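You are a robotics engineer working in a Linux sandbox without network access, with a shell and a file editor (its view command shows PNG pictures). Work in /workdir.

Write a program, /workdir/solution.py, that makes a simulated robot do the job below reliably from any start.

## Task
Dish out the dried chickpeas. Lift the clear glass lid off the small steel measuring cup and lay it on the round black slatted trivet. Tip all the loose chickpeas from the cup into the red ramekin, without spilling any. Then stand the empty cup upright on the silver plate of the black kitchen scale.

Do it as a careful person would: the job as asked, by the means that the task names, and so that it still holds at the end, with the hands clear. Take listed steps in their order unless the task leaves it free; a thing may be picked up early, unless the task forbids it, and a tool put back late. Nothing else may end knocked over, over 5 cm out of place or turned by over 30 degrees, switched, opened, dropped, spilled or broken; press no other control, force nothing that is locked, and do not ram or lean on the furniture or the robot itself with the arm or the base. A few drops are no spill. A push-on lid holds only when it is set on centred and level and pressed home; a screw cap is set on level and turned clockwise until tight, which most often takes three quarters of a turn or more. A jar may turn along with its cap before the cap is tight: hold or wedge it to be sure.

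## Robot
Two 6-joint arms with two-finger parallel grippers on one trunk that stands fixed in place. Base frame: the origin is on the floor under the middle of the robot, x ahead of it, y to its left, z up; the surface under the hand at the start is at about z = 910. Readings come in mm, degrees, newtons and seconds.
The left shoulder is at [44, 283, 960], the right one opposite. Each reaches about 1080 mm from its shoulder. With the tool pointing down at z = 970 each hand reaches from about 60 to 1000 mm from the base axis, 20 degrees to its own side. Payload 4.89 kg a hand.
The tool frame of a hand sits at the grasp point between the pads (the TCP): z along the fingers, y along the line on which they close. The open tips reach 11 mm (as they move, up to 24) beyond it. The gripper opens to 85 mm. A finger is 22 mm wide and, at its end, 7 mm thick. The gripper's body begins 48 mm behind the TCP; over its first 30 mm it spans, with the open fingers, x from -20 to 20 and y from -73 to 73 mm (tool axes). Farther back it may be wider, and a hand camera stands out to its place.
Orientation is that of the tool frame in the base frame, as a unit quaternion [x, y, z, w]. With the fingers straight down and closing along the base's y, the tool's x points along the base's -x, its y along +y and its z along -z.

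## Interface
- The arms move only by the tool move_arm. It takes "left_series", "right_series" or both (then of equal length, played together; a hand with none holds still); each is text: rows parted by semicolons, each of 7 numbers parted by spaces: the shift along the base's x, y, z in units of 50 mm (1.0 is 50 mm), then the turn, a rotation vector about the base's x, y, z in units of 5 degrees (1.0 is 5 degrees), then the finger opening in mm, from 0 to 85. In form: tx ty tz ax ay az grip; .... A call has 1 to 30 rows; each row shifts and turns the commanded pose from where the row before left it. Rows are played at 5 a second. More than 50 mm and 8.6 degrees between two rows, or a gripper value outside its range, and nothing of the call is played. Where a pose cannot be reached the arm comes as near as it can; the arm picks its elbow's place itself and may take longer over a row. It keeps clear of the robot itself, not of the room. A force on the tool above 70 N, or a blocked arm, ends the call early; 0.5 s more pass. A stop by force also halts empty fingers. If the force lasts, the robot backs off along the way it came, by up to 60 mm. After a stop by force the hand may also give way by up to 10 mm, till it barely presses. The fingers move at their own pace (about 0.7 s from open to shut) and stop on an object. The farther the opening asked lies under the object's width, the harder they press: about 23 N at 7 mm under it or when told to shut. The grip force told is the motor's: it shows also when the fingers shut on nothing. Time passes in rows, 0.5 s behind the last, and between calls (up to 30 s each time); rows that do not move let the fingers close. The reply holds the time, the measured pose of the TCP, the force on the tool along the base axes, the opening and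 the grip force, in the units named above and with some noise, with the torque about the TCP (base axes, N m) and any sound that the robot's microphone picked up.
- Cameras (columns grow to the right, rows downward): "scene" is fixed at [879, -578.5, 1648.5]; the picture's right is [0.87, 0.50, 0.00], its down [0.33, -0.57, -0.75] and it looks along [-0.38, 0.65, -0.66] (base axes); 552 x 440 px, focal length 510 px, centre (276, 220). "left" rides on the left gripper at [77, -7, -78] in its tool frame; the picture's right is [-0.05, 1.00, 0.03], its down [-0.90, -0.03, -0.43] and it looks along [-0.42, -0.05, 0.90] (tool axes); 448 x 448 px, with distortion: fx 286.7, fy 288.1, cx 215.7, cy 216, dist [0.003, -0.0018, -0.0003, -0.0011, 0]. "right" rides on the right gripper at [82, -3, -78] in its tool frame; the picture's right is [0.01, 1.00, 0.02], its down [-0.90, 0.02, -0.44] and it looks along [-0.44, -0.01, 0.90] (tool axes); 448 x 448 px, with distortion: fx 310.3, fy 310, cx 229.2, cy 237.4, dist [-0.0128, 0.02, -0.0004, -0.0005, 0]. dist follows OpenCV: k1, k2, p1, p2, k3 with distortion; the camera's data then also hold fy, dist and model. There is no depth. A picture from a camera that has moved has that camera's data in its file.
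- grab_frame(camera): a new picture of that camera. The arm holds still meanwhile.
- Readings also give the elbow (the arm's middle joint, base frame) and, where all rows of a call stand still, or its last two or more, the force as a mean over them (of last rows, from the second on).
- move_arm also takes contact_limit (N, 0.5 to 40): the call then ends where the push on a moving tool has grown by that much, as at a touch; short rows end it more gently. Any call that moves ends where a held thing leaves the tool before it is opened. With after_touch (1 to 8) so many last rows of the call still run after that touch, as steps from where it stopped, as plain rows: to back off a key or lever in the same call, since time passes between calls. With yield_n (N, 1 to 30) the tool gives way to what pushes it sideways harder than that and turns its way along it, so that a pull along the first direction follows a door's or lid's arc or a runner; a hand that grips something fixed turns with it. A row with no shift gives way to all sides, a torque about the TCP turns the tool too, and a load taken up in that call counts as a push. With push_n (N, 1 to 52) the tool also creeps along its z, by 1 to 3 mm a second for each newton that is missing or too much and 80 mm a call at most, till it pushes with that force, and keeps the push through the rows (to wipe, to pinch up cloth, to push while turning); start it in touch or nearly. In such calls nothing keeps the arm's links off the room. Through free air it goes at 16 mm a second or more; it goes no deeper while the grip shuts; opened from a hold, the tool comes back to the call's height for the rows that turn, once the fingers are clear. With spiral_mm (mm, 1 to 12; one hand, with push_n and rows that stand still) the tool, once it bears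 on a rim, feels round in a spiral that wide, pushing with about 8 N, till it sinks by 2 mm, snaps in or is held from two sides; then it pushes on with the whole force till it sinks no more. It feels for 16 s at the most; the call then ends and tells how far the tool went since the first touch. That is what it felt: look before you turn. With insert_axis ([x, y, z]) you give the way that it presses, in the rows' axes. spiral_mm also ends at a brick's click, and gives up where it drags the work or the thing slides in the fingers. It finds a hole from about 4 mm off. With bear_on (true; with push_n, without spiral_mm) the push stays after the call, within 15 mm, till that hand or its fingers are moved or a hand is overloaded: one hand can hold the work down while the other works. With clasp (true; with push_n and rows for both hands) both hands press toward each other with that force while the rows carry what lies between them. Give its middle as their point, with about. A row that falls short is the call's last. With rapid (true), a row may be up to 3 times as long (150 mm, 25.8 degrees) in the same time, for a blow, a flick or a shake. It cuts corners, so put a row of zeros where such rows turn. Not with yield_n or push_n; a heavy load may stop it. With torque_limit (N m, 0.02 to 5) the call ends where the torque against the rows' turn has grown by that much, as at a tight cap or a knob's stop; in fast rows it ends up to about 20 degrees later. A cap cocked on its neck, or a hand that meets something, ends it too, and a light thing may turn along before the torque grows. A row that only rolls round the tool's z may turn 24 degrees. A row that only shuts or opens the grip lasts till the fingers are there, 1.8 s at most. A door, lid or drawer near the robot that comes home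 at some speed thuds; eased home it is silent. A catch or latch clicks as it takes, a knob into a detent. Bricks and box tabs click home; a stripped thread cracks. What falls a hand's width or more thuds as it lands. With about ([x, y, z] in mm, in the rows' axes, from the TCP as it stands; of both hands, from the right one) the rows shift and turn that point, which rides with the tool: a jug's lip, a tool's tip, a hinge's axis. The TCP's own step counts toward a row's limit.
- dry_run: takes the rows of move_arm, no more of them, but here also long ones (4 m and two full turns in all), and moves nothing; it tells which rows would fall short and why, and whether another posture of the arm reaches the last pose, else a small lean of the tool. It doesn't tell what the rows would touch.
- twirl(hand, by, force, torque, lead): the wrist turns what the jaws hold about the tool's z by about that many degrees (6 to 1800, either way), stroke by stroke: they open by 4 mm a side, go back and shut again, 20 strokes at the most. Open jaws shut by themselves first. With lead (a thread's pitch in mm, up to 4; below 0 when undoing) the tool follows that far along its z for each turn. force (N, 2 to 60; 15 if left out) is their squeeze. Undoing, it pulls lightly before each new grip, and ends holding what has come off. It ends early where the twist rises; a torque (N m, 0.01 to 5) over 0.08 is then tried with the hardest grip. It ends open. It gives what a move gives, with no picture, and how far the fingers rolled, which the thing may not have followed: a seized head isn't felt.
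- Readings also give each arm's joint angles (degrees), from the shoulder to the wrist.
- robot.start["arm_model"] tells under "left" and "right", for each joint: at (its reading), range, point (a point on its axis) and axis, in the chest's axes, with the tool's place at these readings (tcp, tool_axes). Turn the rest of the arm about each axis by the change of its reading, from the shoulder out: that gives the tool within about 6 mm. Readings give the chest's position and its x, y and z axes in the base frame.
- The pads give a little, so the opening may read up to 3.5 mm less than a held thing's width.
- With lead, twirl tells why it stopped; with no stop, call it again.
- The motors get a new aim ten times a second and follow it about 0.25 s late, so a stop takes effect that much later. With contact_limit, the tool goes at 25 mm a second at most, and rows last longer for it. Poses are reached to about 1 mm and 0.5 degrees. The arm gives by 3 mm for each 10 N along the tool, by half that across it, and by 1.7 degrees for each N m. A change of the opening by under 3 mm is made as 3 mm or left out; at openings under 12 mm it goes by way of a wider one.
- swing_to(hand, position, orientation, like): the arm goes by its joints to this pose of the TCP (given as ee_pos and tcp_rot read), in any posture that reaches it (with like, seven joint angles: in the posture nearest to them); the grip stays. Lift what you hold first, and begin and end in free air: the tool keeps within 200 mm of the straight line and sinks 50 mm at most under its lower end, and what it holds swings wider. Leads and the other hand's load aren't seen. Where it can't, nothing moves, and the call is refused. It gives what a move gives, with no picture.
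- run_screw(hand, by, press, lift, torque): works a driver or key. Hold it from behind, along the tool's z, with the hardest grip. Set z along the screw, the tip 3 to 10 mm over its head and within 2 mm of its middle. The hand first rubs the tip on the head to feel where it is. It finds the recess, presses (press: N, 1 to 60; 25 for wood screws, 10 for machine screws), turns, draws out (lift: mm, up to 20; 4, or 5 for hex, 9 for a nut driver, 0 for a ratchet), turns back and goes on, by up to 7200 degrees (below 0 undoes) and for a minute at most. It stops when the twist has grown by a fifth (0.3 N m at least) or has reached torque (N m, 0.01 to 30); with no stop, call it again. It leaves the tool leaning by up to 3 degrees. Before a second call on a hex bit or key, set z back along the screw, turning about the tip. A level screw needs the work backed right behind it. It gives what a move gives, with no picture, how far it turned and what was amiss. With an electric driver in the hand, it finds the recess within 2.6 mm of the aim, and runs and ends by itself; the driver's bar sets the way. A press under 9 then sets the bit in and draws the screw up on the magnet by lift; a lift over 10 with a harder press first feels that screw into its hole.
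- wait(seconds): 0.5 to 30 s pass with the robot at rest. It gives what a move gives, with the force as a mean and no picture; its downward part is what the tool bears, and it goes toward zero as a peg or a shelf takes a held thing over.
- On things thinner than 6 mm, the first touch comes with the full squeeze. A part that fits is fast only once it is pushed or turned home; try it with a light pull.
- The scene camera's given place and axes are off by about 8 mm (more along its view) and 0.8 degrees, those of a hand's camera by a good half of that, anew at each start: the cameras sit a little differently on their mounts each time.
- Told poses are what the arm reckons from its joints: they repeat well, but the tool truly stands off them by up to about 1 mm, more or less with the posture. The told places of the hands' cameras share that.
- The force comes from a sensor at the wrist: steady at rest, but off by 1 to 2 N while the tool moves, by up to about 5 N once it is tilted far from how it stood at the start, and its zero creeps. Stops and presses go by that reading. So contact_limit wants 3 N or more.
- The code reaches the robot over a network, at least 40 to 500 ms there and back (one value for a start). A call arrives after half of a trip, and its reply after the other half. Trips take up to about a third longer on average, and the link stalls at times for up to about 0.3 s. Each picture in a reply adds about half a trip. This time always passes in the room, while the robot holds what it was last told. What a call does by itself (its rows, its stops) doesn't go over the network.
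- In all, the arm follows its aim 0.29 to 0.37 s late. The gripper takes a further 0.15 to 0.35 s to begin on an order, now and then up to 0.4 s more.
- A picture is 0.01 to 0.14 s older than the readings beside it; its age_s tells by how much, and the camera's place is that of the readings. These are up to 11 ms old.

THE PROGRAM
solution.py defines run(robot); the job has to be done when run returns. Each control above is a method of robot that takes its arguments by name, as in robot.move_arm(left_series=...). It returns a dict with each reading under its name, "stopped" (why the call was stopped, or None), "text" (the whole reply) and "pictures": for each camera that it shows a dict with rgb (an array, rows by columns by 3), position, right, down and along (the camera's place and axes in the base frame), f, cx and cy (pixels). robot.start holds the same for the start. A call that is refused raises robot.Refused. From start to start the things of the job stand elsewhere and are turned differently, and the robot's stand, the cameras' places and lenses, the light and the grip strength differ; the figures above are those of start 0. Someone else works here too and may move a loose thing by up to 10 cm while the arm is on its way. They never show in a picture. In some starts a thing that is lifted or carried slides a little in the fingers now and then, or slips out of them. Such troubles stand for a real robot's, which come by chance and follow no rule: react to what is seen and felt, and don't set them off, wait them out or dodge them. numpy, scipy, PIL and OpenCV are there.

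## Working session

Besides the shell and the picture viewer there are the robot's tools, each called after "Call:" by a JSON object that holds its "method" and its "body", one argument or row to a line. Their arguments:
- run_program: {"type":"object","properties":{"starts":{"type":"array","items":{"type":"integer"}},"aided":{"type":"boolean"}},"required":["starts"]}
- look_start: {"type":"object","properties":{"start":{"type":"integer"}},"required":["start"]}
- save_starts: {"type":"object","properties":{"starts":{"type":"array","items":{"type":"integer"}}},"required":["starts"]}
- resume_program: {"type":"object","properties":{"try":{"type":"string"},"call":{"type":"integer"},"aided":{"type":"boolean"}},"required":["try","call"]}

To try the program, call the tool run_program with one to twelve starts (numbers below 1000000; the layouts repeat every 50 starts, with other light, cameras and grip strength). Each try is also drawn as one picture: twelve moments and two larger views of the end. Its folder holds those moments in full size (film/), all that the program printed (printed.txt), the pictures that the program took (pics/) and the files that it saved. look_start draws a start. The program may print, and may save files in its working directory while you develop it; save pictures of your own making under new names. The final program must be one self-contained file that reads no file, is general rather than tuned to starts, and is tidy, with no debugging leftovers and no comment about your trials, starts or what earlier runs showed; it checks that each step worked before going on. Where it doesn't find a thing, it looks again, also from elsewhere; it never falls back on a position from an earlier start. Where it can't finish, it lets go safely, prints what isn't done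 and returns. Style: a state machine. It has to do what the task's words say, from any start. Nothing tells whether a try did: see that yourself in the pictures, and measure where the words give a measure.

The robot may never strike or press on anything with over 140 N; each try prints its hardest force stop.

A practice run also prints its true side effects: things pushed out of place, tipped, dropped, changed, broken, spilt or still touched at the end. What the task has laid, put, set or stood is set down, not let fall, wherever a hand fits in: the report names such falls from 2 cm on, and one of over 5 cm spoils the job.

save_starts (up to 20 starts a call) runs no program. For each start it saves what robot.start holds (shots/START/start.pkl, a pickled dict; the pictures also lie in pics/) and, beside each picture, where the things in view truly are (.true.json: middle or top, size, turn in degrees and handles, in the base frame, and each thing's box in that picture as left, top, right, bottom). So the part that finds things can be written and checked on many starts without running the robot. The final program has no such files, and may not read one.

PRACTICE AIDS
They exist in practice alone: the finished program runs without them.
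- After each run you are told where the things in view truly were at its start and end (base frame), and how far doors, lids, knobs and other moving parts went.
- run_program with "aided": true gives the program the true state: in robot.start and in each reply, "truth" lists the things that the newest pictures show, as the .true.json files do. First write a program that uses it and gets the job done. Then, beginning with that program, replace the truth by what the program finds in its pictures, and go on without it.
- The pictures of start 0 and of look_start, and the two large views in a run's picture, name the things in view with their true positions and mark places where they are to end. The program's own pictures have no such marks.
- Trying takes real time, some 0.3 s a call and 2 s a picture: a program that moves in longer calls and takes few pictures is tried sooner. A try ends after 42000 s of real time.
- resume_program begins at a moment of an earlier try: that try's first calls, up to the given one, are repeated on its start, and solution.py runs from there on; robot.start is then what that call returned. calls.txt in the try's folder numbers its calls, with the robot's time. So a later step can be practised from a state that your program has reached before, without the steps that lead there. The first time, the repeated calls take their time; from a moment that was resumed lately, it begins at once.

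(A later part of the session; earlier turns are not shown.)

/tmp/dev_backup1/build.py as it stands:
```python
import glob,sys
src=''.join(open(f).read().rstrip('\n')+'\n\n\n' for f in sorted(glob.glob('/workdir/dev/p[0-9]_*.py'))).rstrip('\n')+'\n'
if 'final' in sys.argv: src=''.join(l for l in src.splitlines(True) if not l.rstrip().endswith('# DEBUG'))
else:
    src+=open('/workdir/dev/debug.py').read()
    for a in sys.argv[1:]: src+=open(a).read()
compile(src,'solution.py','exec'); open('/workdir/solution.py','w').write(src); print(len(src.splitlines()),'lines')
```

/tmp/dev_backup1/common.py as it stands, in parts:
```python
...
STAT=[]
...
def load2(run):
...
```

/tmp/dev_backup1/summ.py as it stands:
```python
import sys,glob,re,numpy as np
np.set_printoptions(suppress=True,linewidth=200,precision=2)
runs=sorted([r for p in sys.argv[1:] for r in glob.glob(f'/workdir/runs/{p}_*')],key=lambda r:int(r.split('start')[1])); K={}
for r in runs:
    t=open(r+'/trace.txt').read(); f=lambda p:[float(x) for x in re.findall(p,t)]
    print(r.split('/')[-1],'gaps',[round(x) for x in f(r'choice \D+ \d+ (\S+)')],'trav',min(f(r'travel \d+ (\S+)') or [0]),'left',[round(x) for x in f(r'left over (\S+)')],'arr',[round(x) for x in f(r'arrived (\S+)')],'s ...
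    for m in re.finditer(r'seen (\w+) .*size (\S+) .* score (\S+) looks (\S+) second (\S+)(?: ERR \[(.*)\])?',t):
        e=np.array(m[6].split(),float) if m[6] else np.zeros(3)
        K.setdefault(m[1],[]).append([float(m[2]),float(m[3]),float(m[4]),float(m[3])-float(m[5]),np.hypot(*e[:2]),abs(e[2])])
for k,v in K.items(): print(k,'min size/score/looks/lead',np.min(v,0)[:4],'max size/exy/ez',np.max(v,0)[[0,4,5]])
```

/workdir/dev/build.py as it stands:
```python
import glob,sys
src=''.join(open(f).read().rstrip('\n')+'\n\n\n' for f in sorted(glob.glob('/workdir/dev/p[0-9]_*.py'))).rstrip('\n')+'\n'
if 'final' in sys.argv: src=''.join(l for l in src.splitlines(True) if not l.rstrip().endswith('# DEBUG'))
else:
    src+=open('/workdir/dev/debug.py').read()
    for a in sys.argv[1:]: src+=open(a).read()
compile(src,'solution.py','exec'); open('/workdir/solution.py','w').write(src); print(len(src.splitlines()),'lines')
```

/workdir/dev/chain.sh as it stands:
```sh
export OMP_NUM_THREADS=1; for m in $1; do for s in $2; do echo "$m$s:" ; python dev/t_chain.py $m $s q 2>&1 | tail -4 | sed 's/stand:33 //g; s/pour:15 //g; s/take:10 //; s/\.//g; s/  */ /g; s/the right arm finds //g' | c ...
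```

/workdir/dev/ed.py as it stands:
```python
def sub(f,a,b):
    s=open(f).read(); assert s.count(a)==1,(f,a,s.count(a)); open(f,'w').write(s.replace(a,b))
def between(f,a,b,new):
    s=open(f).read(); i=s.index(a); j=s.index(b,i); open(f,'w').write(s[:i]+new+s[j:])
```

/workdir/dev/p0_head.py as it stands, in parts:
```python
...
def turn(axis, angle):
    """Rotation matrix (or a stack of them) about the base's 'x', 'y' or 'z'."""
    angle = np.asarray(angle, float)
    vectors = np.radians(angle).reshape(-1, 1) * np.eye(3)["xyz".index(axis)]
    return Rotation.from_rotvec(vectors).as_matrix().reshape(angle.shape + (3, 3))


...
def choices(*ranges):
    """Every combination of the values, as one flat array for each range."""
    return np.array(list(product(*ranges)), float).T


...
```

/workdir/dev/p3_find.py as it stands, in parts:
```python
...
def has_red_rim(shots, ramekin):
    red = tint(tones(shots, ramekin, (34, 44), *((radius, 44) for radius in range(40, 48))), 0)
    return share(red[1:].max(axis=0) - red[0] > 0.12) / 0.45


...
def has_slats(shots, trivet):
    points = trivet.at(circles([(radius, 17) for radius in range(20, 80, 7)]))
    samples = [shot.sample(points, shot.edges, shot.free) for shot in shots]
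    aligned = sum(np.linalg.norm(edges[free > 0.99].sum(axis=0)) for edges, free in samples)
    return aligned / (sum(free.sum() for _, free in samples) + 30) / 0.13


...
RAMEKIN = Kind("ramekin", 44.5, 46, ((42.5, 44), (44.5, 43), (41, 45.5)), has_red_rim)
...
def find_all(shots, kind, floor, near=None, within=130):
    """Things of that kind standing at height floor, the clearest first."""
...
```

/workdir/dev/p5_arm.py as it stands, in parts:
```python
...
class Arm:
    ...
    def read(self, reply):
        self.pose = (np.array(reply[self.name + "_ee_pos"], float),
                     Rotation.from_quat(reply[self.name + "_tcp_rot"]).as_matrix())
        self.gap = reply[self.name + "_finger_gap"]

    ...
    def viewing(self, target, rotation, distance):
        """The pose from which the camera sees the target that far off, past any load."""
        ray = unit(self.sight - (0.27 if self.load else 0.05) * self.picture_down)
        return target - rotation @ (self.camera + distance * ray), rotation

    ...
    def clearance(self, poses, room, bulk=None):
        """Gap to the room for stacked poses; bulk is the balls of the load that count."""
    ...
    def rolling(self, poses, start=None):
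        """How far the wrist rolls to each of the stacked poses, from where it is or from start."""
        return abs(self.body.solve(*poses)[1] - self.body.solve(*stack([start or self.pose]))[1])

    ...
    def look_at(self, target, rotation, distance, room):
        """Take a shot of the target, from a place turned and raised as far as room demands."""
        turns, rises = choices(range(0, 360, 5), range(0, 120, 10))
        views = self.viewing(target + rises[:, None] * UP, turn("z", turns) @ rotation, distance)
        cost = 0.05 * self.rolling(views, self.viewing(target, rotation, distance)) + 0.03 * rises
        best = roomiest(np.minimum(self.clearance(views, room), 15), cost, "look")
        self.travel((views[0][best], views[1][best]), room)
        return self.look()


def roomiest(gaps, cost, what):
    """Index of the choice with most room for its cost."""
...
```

Call:
{"method": "run_program", "body": {
  "starts": [72,55,69],
  "aided": true
}}

```text
start 72: the program ran to its end; ended at 306 s after 125 calls; force stops 0; side effects: none; picture: runs/024_start72/film.png
truly, at the start (base frame, mm): glass jar lid middle [470.0, -102.0, 976.0], turned -96.0 degrees; trivet top [528.0, 54.0, 934.0], turned -87.0 degrees; measuring cup middle [466.0, -144.0, 942.0], turned -96.0 degrees; ramekin middle [707.0, -27.0, 939.0], turned -82.0 degrees; scale plate top [871.0, -248.0, 935.0], turned -90.0 degrees; trivet middle [528.0, 54.0, 925.0], turned -87.0 degrees; coconut oil bowl middle [461.0, -343.0, 950.0], turned -96.0 degrees; coconut oil lump middle [452.0, -329.0, 929.0]; ribbed glass bowl middle [587.0, -212.0, 961.0], turned -111.0 degrees; coconut oil lump middle [443.0, -360.0, 927.0]; lavender bottle cap middle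 [452.0, -451.0, 976.0], turned -108.0 degrees; coconut oil lump middle [482.0, -355.0, 928.0]; coconut oil lump middle [470.0, -369.0, 927.0]
truly, at the end (base frame, mm): glass jar lid middle [529.0, 52.0, 942.0], turned -96.0 degrees; trivet top [528.0, 54.0, 934.0], turned -87.0 degrees; measuring cup middle [868.0, -205.0, 961.0], turned 94.0 degrees; ramekin middle [707.0, -27.0, 939.0], turned -82.0 degrees; scale plate top [871.0, -248.0, 935.0], turned -90.0 degrees; lavender bottle cap middle [452.0, -451.0, 976.0], turned -108.0 degrees; tea tree bottle cap middle [515.0, -494.0, 976.0], turned -139.0 degrees; lavender oil bottle middle [452.0, -451.0, 947.0], turned -108.0 degrees; tea tree oil bottle middle [515.0, -494.0, 947.0], turned -139.0 degrees; coconut oil bowl middle [461.0, -343.0, 950.0], turned -96.0 degrees; coconut oil lump middle [443.0, -360.0, 927.0]; coconut oil lump middle [470.0, -369.0, 927.0]; coconut oil lump middle [482.0, -355.0, 928.0]; coconut oil lump middle [452.0, -329.0, 929.0]; teaspoon middle [349.0, -753.0, 923.0], turned 64.0 degrees; spoon middle [421.0, -736.0, 925.0], turned 44.0 degrees
truly, parts that move: scale power button slides from 0 (shut) to 2 (open) mm: -0 at the start, -0 to -0 on the way, -0 at the end; hot plate dial turns from 0 (shut) to 165 (open) degrees: 0 at the start, 0 to 0 on the way, 0 at the end; scale tare button slides from 0 (shut) to 2 (open) mm: -0 at the start, -0 to -0 on the way, -0 at the end; top island chest drawer slides from 0 (shut) to 475 (open) mm: 0 at the start, 0 to 0 on the way, 0 at the end
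stand_cup: forced
stand_cup: forced
stand_cup: forced
take_cup: the cup is no longer where it was
The job is done.

start 55: the program ran to its end; ended at 245 s after 109 calls; force stops 0; side effects: none; picture: runs/024_start55/film.png
truly, at the start (base frame, mm): glass jar lid middle [478.0, -22.0, 962.0], turned -83.0 degrees; trivet top [459.0, 196.0, 920.0], turned -75.0 degrees; measuring cup middle [483.0, -64.0, 928.0], turned -83.0 degrees; ramekin middle [822.0, 158.0, 925.0], turned 34.0 degrees; scale plate top [915.0, -56.0, 921.0], turned -78.0 degrees; coconut oil bowl middle [521.0, -259.0, 936.0], turned -83.0 degrees; coconut oil lump middle [509.0, -248.0, 915.0]; coconut oil lump middle [508.0, -280.0, 913.0]; trivet middle [459.0, 196.0, 911.0], turned -75.0 degrees; lavender bottle cap middle [567.0, -341.0, 962.0], turned -84.0 degrees; coconut oil lump middle [545.0, -266.0, 914.0]; coconut oil lump middle [536.0, -283.0, 913.0]; ribbed glass bowl middle [639.0, -140.0, 947.0], turned -101.0 degrees; lavender oil bottle middle [567.0, -341.0, 933.0], turned -84.0 degrees; tea tree bottle cap middle [579.0, -394.0, 962.0], turned -94.0 degrees
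truly, at the end (base frame, mm): glass jar lid middle [461.0, 198.0, 928.0], turned -83.0 degrees; trivet top [459.0, 196.0, 920.0], turned -75.0 degrees; measuring cup middle [914.0, -99.0, 947.0], turned -90.0 degrees; ramekin middle [822.0, 158.0, 925.0], turned 34.0 degrees; pot holder middle [433.0, 452.0, 908.0], turned -75.0 degrees; tea tree bottle cap middle [579.0, -394.0, 962.0], turned -94.0 degrees; lavender bottle cap middle [567.0, -341.0, 962.0], turned -84.0 degrees; teaspoon middle [501.0, -684.0, 909.0], turned 77.0 degrees
truly, parts that move: scale power button slides from 0 (shut) to 2 (open) mm: -0 at the start, -0 to -0 on the way, -0 at the end; scale tare button slides from 0 (shut) to 2 (open) mm: -0 at the start, -0 to -0 on the way, -0 at the end; hot plate dial turns from 0 (shut) to 165 (open) degrees: 0 at the start, 0 to 0 on the way, 0 at the end
stand_cup: forced
stand_cup: forced
stand_cup: forced
The job is done.

start 69: the program ran to its end; ended at 277 s after 112 calls; force stops 0; side effects: none; picture: runs/024_start69/film.png
truly, at the start (base frame, mm): glass jar lid middle [482.0, 5.0, 979.0], turned -89.0 degrees; trivet top [512.0, 229.0, 936.0], turned -66.0 degrees; measuring cup middle [483.0, -37.0, 944.0], turned -89.0 degrees; ramekin middle [840.0, 90.0, 941.0], turned 10.0 degrees; scale plate top [922.0, -60.0, 938.0], turned -91.0 degrees; trivet middle [512.0, 229.0, 927.0], turned -66.0 degrees; hot plate dial middle [696.0, 341.0, 986.0], turned to 0.0 degrees (shut 0.0, open 165.0); coconut oil bowl middle [503.0, -235.0, 952.0], turned -89.0 degrees; coconut oil lump middle [493.0, -223.0, 931.0]; coconut oil lump middle [488.0, -255.0, 929.0]; lavender bottle cap middle [549.0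, -314.0, 979.0], turned -70.0 degrees; coconut oil lump middle [526.0, -244.0, 931.0]; coconut oil lump middle [516.0, -260.0, 930.0]; shallow saucepan middle [782.0, 451.0, 1035.0], turned 131.0 degrees; pot holder middle [498.0, 521.0, 924.0], turned -111.0 degrees; electric hot plate middle [790.0, 393.0, 954.0], turned -89.0 degrees
truly, at the end (base frame, mm): glass jar lid middle [513.0, 229.0, 945.0], turned -88.0 degrees; trivet top [512.0, 229.0, 936.0], turned -66.0 degrees; measuring cup middle [914.0, -102.0, 964.0], turned -98.0 degrees; ramekin middle [840.0, 90.0, 941.0], turned 10.0 degrees; scale plate top [922.0, -60.0, 938.0], turned -91.0 degrees; pot holder middle [498.0, 521.0, 924.0], turned -111.0 degrees; teaspoon middle [444.0, -656.0, 925.0], turned 71.0 degrees; tea tree bottle cap middle [556.0, -371.0, 979.0], turned -129.0 degrees; spoon middle [511.0, -623.0, 927.0], turned 84.0 degrees; lavender bottle cap middle [549.0, -314.0, 979.0], turned -70.0 degrees; tea tree oil bottle middle [556.0, -371.0, 950.0], turned -129.0 degrees; timer dial middle [610.0, -672.0, 966.0], turned to 0.0 degrees (shut 0.0, open 355.0)
truly, parts that move: hot plate dial turns from 0 (shut) to 165 (open) degrees: 0 at the start, 0 to 0 on the way, 0 at the end; scale tare button slides from 0 (shut) to 2 (open) mm: -0 at the start, -0 to -0 on the way, -0 at the end; scale power button slides from 0 (shut) to 2 (open) mm: -0 at the start, -0 to -0 on the way, -0 at the end; timer dial turns from 0 (shut) to 355 (open) degrees: 0 at the start, 0 to 0 on the way, 0 at the end; top island chest drawer slides from 0 (shut) to 475 (open) mm: 0 at the start, 0 to 0 on the way, 0 at the end
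stand_cup: forced
stand_cup: forced
stand_cup: forced
The job is done.
```

```bash
cd /workdir && python dev/summ.py 024 2>&1 | cut -c1-260; sed -n '/STATE move_cup/,/STATE check_lid/p' runs/024_start72/trace.txt | grep -E 'STATE [^d]|seen|choice|TROUBLE|set|confirm|held' | cut -c1-150 | tail -42
```

```text
024_start55 gaps [11, 18, 14, 12, 15, 24, 32, 30, 29, 28] trav 1.49 left [0] arr [7286] set [1.3, 1.4, 2.4] oth psls ['forced', 'forced', 'forced'] []
024_start69 gaps [10, 11, 15, 15, 15, 24, 32, 11, 20, 17] trav -7.23 left [0] arr [7086] set [0.4, 2.6, 3.1] oth psls ['forced', 'forced', 'forced'] []
024_start72 gaps [11, -1, 15, 15, 15, 24, 32, 28, 32, 30, 31] trav 3.46 left [17] arr [5804] set [1.0, 1.6, 1.7] oth psls ['ramekin', 'forced', 'forced', 'forced', 'the cup is no longer where it was'] ['measuring cup [ 15. -55.   0.]']
confirm {'lid': (0.98, 0.91), 'trivet': (1.1, 0.99), 'cup': (0.08, 8.45), 'ramekin': (0.94, 2.52)}
lid min size/score/looks/lead [0.98 0.3  3.6  0.11] max size/exy/ez [1.  1.4 0.4]
trivet min size/score/looks/lead [1.   0.4  1.37 0.4 ] max size/exy/ez [1.01 1.56 0.9 ]
cup min size/score/looks/lead [0.99 0.51 1.18 0.17] max size/exy/ez [1.02 2.37 0.7 ]
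ramekin min size/score/looks/lead [1.02 0.52 1.37 0.52] max size/exy/ez [1.03 1.71 1.5 ]
scale min size/score/looks/lead [0.99 0.72 1.34 0.72] max size/exy/ez [0.99 1.7  0.3 ]
STATE move_cup
choice set the cup down 4149 23.94 23.94
  shot 31 held [-0.4 -1.4  7.3] [-2.1 -0.1] 0.33
set True [ 0.  -0.2  1.6]
STATE take_cup
  seen cup [477.9 -96.  915.4] size 1.01 lean 0.00 yaw 0.00 score 0.55 looks 1.22 second 0.00 ERR [ 0.3  1.2 -0.4]
  seen cup [477.9 -96.  915.4] size 1.01 lean 0.00 yaw 119.00 score 0.55 ERR [ 0.3  1.2 -0.4]
choice take the cup 1 32.36 32.36
confirm cup 0.08 8.45
TROUBLE the cup is no longer where it was
STATE recover
STATE take_cup
  seen cup [ 492.7 -150.6  915.4] size 1.00 lean 0.00 yaw 0.00 score 0.55 looks 1.21 second 0.00 ERR [ 0.1  1.5 -0.5]
  seen cup [ 493.6 -150.6  915.4] size 1.00 lean 0.00 yaw 0.00 score 0.51 looks 1.22 second 0.00 ERR [ 1.   1.6 -0.5]
  seen cup [ 493.6 -150.6  915.4] size 1.00 lean 0.00 yaw 119.00 score 0.51 ERR [ 1.   1.6 -0.5]
choice take the cup 31 27.85 32.25
confirm cup 1.03 2.79
STATE stand_cup
choice stand the cup 60 32.17 32.17
  shot 40 held [-4.  -1.2  6.8] [-34.5  -0. ] 0.37
  seen scale [ 869.9 -246.7  915.4] size 0.99 lean 0.00 yaw 0.00 score 0.75 looks 1.35 second 0.00 ERR [-1.1  1.3 -0.2]
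choice stand the cup 59 30.40 30.40
  shot 41 held [-3.5 -0.9  6.4] [-34.5   0.2] 0.38
  seen scale [ 869.9 -246.8  915.4] size 0.99 lean 0.00 yaw 0.00 score 0.74 looks 1.34 second 0.00 ERR [-1.1  1.2 -0.3]
choice stand the cup 59 30.88 30.88
set True [0.2 0.4 1.7]
STATE check_cup
  seen cup [ 869.9 -245.3  934.9] size 1.02 lean 0.00 yaw 0.00 score 0.64 looks 1.18 second 0.00 ERR [-1.1  2.1  0.3]
STATE check_lid
```

```bash
cd /workdir && grep -B3 -A2 MOVED runs/024_start72/trace.txt | cut -c1-170; for s in 55 69 72; do echo; grep -B4 -A2 -E '^travel [0-9]+ (-|[0-9]\.)' runs/024_start$s/trace.txt | cut -c1-150; done; grep -B4 -A5 'not spotted' runs/024_start72/trace.txt | cut -c1-150
```

```text
  seen cup [477.9 -96.  915.4] size 1.01 lean 0.00 yaw 119.00 score 0.55 ERR [ 0.3  1.2 -0.4]
choice take the cup 1 32.36 32.36
travel 13 24.46 mid [ 458. -128.  117.]
  r 222.70 30 [ 468. -107. 1020.] err 1.28 gap 85.20 F [0.2, -0.7, 0.6]  MOVED measuring cup [ 15. -55.   0.] yaw 119.0 tilt 0  
  r 225.80 11 [ 480.  -84. 1005.] err 0.72 gap 85.20 F [0.4, -0.3, 0.7]   
  shot 34

  r 183.10 2 [674. 144. 949.] err 0.00 gap 85.10 F [-0.2, -0.3, -1.0]   
  r 185.30 7 [691. 128. 997.] err 0.69 gap 85.10 F [0.3, -0.6, -1.4]   
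STATE decide
STATE take_cup
travel 2 1.49 mid [688. 117. 171.]
  r 189.20 10 [ 689.  117. 1073.] err 1.39 gap 85.10 F [0.1, 0.1, -0.6]   
  shot 31

set True [-0.   0.4  3.1]
  r 245.00 2 [920. -61. 985.] err 0.00 gap 85.10 F [0.4, 0.5, 0.1]   
  r 247.40 7 [ 914.  -66. 1043.] err 0.85 gap 85.10 F [1.4, 0.7, -0.6]   
STATE check_cup
travel 21 -7.23 mid [ 739. -145.  142.]
  r 254.50 25 [ 897.  -87. 1080.] err 0.45 gap 85.10 F [-0.1, 0.1, -0.8]   
  shot 36

  shot 26 held [-0.6 -1.1  7.7] [-0.8 -0.4] 0.40
  seen ramekin [707.  -25.6 915.4] size 1.03 lean 0.00 yaw 0.00 score 0.55 looks 1.37 second 0.00 ERR [-0.   1.4  0. ]
choice pour 2844 15.00 15.00
plan [310.  30.   0.   0.]
travel 20 3.46 mid [ 588. -136.  195.]
  r 157.40 30 [ 589. -148. 1110.] err 1.06 gap 78.80 F [-0.2, -1.8, 0.7]  inhand [-39.9  13.8 -19.9] tilt 16  
  r 164.30 30 [ 651.   -2. 1056.] err 1.08 gap 78.80 F [0.8, 0.4, -0.9]  inhand [-38.3  14.4 -19.5] tilt 9  
choice pour 1515 14.73 15.00
travel 7 17.90 mid [592. -26. 133.]
  r 144.10 21 [ 668. -146. 1073.] err 0.72 gap 78.80 F [-0.7, 0.1, -1.4]  inhand [-40.1  14.2 -20.1] tilt 0  
  shot 25 held [-0.4 -0.6  7.8] [-0.7 -0.7] 0.40
not spotted ramekin
travel 4 16.12 mid [ 731. -138.  134.]
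  r 147.80 11 [ 716. -187. 1038.] err 0.71 gap 78.80 F [-1.0, -0.8, -0.7]  inhand [-39.8  14.  -21. ] tilt 0  
  shot 26 held [-0.6 -1.1  7.7] [-0.8 -0.4] 0.40
  seen ramekin [707.  -25.6 915.4] size 1.03 lean 0.00 yaw 0.00 score 0.55 looks 1.37 second 0.00 ERR [-0.   1.4  0. ]
choice pour 2844 15.00 15.00
```

```bash
cd /workdir && cat > /tmp/a.py <<'EOF'
exec(open('dev/common.py').read())
ims=[]
for run,i in (('runs/024_start72',25),('runs/024_start72',26),('runs/021_start22',25)):
    S,M,lv=load2(run); STAT.clear()
    f=find_all([S[i]],RAMEKIN,lv,np.array([707,-27,lv]),130)
    print(run,i,[(s[0],round(float(s[1]),2),round(float(s[2]),2),s[3] and round(float(s[3].score),2),round(float(s[4]),2)) for s in STAT[:3]])
    ims.append(S[i].rgb.astype(np.uint8))
cv2.imwrite('v/a.png',np.hstack(ims)[...,::-1])
EOF
python /tmp/a.py 2>&1 | tail
```

```text
runs/024_start72 25 [(array([706.05, -27.95]), 0.4, 0.93, 0.5, 0.93), (array([695.05, -66.95]), 0.19, 0.0, None, 0.0)]
runs/024_start72 26 [(array([707.05, -23.95]), 0.49, 1.4, 0.55, 1.37)]
runs/021_start22 25 [(array([706.05, -27.95]), 0.4, 1.14, 0.46, 1.14)]
```

View /workdir/v/a.png

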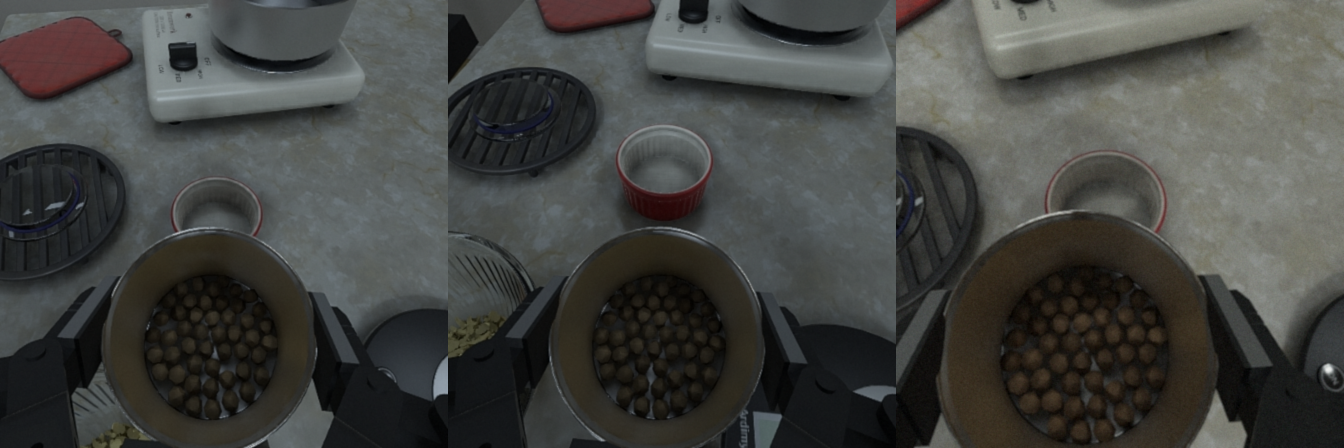

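```bash
cd /workdir && python - <<'EOF'
exec(open('dev/ed.py').read())
f='dev/p5_arm.py'
sub(f,"        return target - rotation @ (self.camera + distance * ray), rotation","        return target - rotation @ self.camera - distance * (rotation @ ray), rotation")
between(f,'        """Take a shot of the target, from a place turned','        best = roomiest(np.minimum(self.clearance(views','''        """Take a shot of the target, turning and drawing back as far as the room demands."""
        turns, extras = choices(range(0, 360, 5), range(0, 170, 10))
        views = self.viewing(target, turn("z", turns) @ rotation, distance + extras[:, None])
        cost = 0.05 * self.rolling(views, self.viewing(target, rotation, distance)) + 0.025 * extras
''')
sub('dev/p3_find.py',"> 0.12) / 0.45","> 0.12) / 0.35")
sub('dev/p3_find.py',"+ 30) / 0.13","+ 30) / 0.115")
EOF
cat dev/t_find.py | head -30; time sh dev/chain.sh "- r p c" "5"; OMP_NUM_THREADS=1 python dev/t_chain.py - 1 2>&1 | tail -25 | sed 's/stand:33 //g; s/pour:15 //g; s/take:10 //; s/\.//g; s/  */ /g' | cut -c1-200
```

```text
exec(open('dev/common.py').read())
def cupc(T): t=T['measuring cup']; return np.array(t['centre'])-42.5*heading(t['yaw'])
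for run in RUNS:
    S,M,lv=loadlog(run); S=[s for s in S if s.tag.startswith('survey')]; T={}
    for s in S: T.update(s.T)
    if run==RUNS[0]: print(list(T))
    out=run[-7:]; t=time.time()
    for kind,names in [(LID,['glass jar lid']),(RAMEKIN,['ramekin']),(TRIVET,['trivetT']),(PLATE,['scale plateT']),(BYSTANDERS[0],['ribbed glass bowl']),(BYSTANDERS[1],['shea butter bowl','coconut oil bowl'])]:
        STAT.clear(); F=find_all(S,kind,lv+(52 if kind is LID else 0)); C=[np.array(T[n].get('centre',T[n].get('top'))) for n in names]
        out+=f' |{kind.name[:3]}'; wrong=[]
        for spot,fit,lk,th,lk2 in STAT:
            if min(apart(spot,c) for c in C)<10 and th: out+=' e%.1f s%.2f %.2f %.2f L%.1f'%(min(apart(th.foot,c) for c in C),th.size,fit,th.score,lk2)
            elif th: wrong.append((th.score*min(lk2,1),th.score,lk2))
        if wrong: out+=' (%.2f L%.1f)'%max(wrong)[1:]
    print(out,'%.0fs'%(time.time()-t))
-5:
r5:
p5:
19 4s take:10 T19/15/h179 [290 -60 -15 0] [285 -60 -15 0] !!there is no room to stand the cup !!there is no room to stand the cup 
c5:
 0 3s take:-3 pour:7 T9/15/h109 [280 -60 0 0] T24/14/h160 [280 -60 0 0] T22/16/h168 OK
 1 2s take:8 T7/15/h109 [180 60 0 30] [185 60 0 25] stand:27 stand:27 stand:27 OK
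 2 2s take:24 T7/15/h109 [170 60 0 30] [175 60 0 15] T4/15/h91 OK
 3 2s take:-0 pour:13 T7/15/h109 [180 90 -15 30] [180 90 -15 25] T4/15/h99 OK
 4 3s take:23 pour:13 T16/15/h179 [320 -30 0 0] [315 -30 0 0] T19/17/h180 OK
 5 2s take:16 T7/15/h109 [160 90 15 0] [165 90 15 0] stand:31 OK
 6 4s take:-2 T17/15/h179 [300 0 0 0] [305 0 0 0] T20/16/h169 OK
 7 3s take:33 MOVE set:19 take:29 T16/15/h178 [290 0 0 0] [290 0 0 0] T20/16/h176 OK
 8 3s take:24 T17/15/h179 [300 0 0 0] [300 0 0 0] T20/17/h180 OK
 9 2s take:11 T7/15/h109 [190 90 -15 0] [195 90 -15 0] OK
10 2s take:27 T7/17/h135 [220 120 0 30] T7/16/h134 [220 120 0 30] T4/14/h96 OK
11 2s take:27 T7/15/h109 [170 60 15 0] [170 60 15 0] OK
12 2s take:28 pour:14 T4/15/h109 pour:14 [190 60 15 0] pour:14 [190 60 15 0] OK
13 5s take:28 MOVE set:24 T16/24/h159 T13/35/h139 take:23 T13/14/h111 pour:13 T16/15/h179 pour:13 [310 -30 15 0] [310 -30 15 5] T22/14/h195 OK
14 2s take:5 pour:13 T9/15/h135 pour:13 [80 0 0 0] T9/13/h134 [85 0 0 0] stand:24 stand:24 T7/15/h93 stand:24 OK
15 2s take:26 T7/13/h109 [170 60 0 30] [170 60 0 25] OK
16 2s take:28 T7/15/h109 [160 60 0 0] [160 60 0 0] stand:32 stand:32 stand:32 OK
17 3s take:9 T17/15/h179 [280 -60 0 0] [275 -60 0 0] T22/16/h168 OK
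18 3s take:10 pour:14 T16/15/h179 [320 -30 0 0] [315 -30 0 0] T19/16/h176 OK
19 3s take:10 T19/15/h179 [280 -60 -15 30] [280 -60 -15 20] T25/16/h169 OK
20 2s take:20 pour:13 pour:13 [110 0 0 30] pour:13 [110 0 0 30] T7/15/h99 OK
21 2s take:21 T9/13/h135 [170 60 0 30] T9/15/h134 [170 60 0 30] OK
22 2s take:0 T9/17/h135 [160 60 0 30] T7/15/h135 [160 60 0 30] stand:26 stand:26 stand:26 T4/15/h90 OK
23 2s take:6 T7/15/h109 [160 90 15 30] [155 90 15 0] stand:31 OK
24 3s take:26 MOVE set:24 T5/19/h90 take:25 pour:14 T16/15/h179 pour:14 [310 -30 0 0] pour:14 [310 -30 0 0] T19/13/h177 T7/15/h94 OK
real	2m44.542s
user	4m40.791s
sys	0m13.527s
```

```bash
cd /workdir && python dev/build.py
```

```text
1257 lines
```

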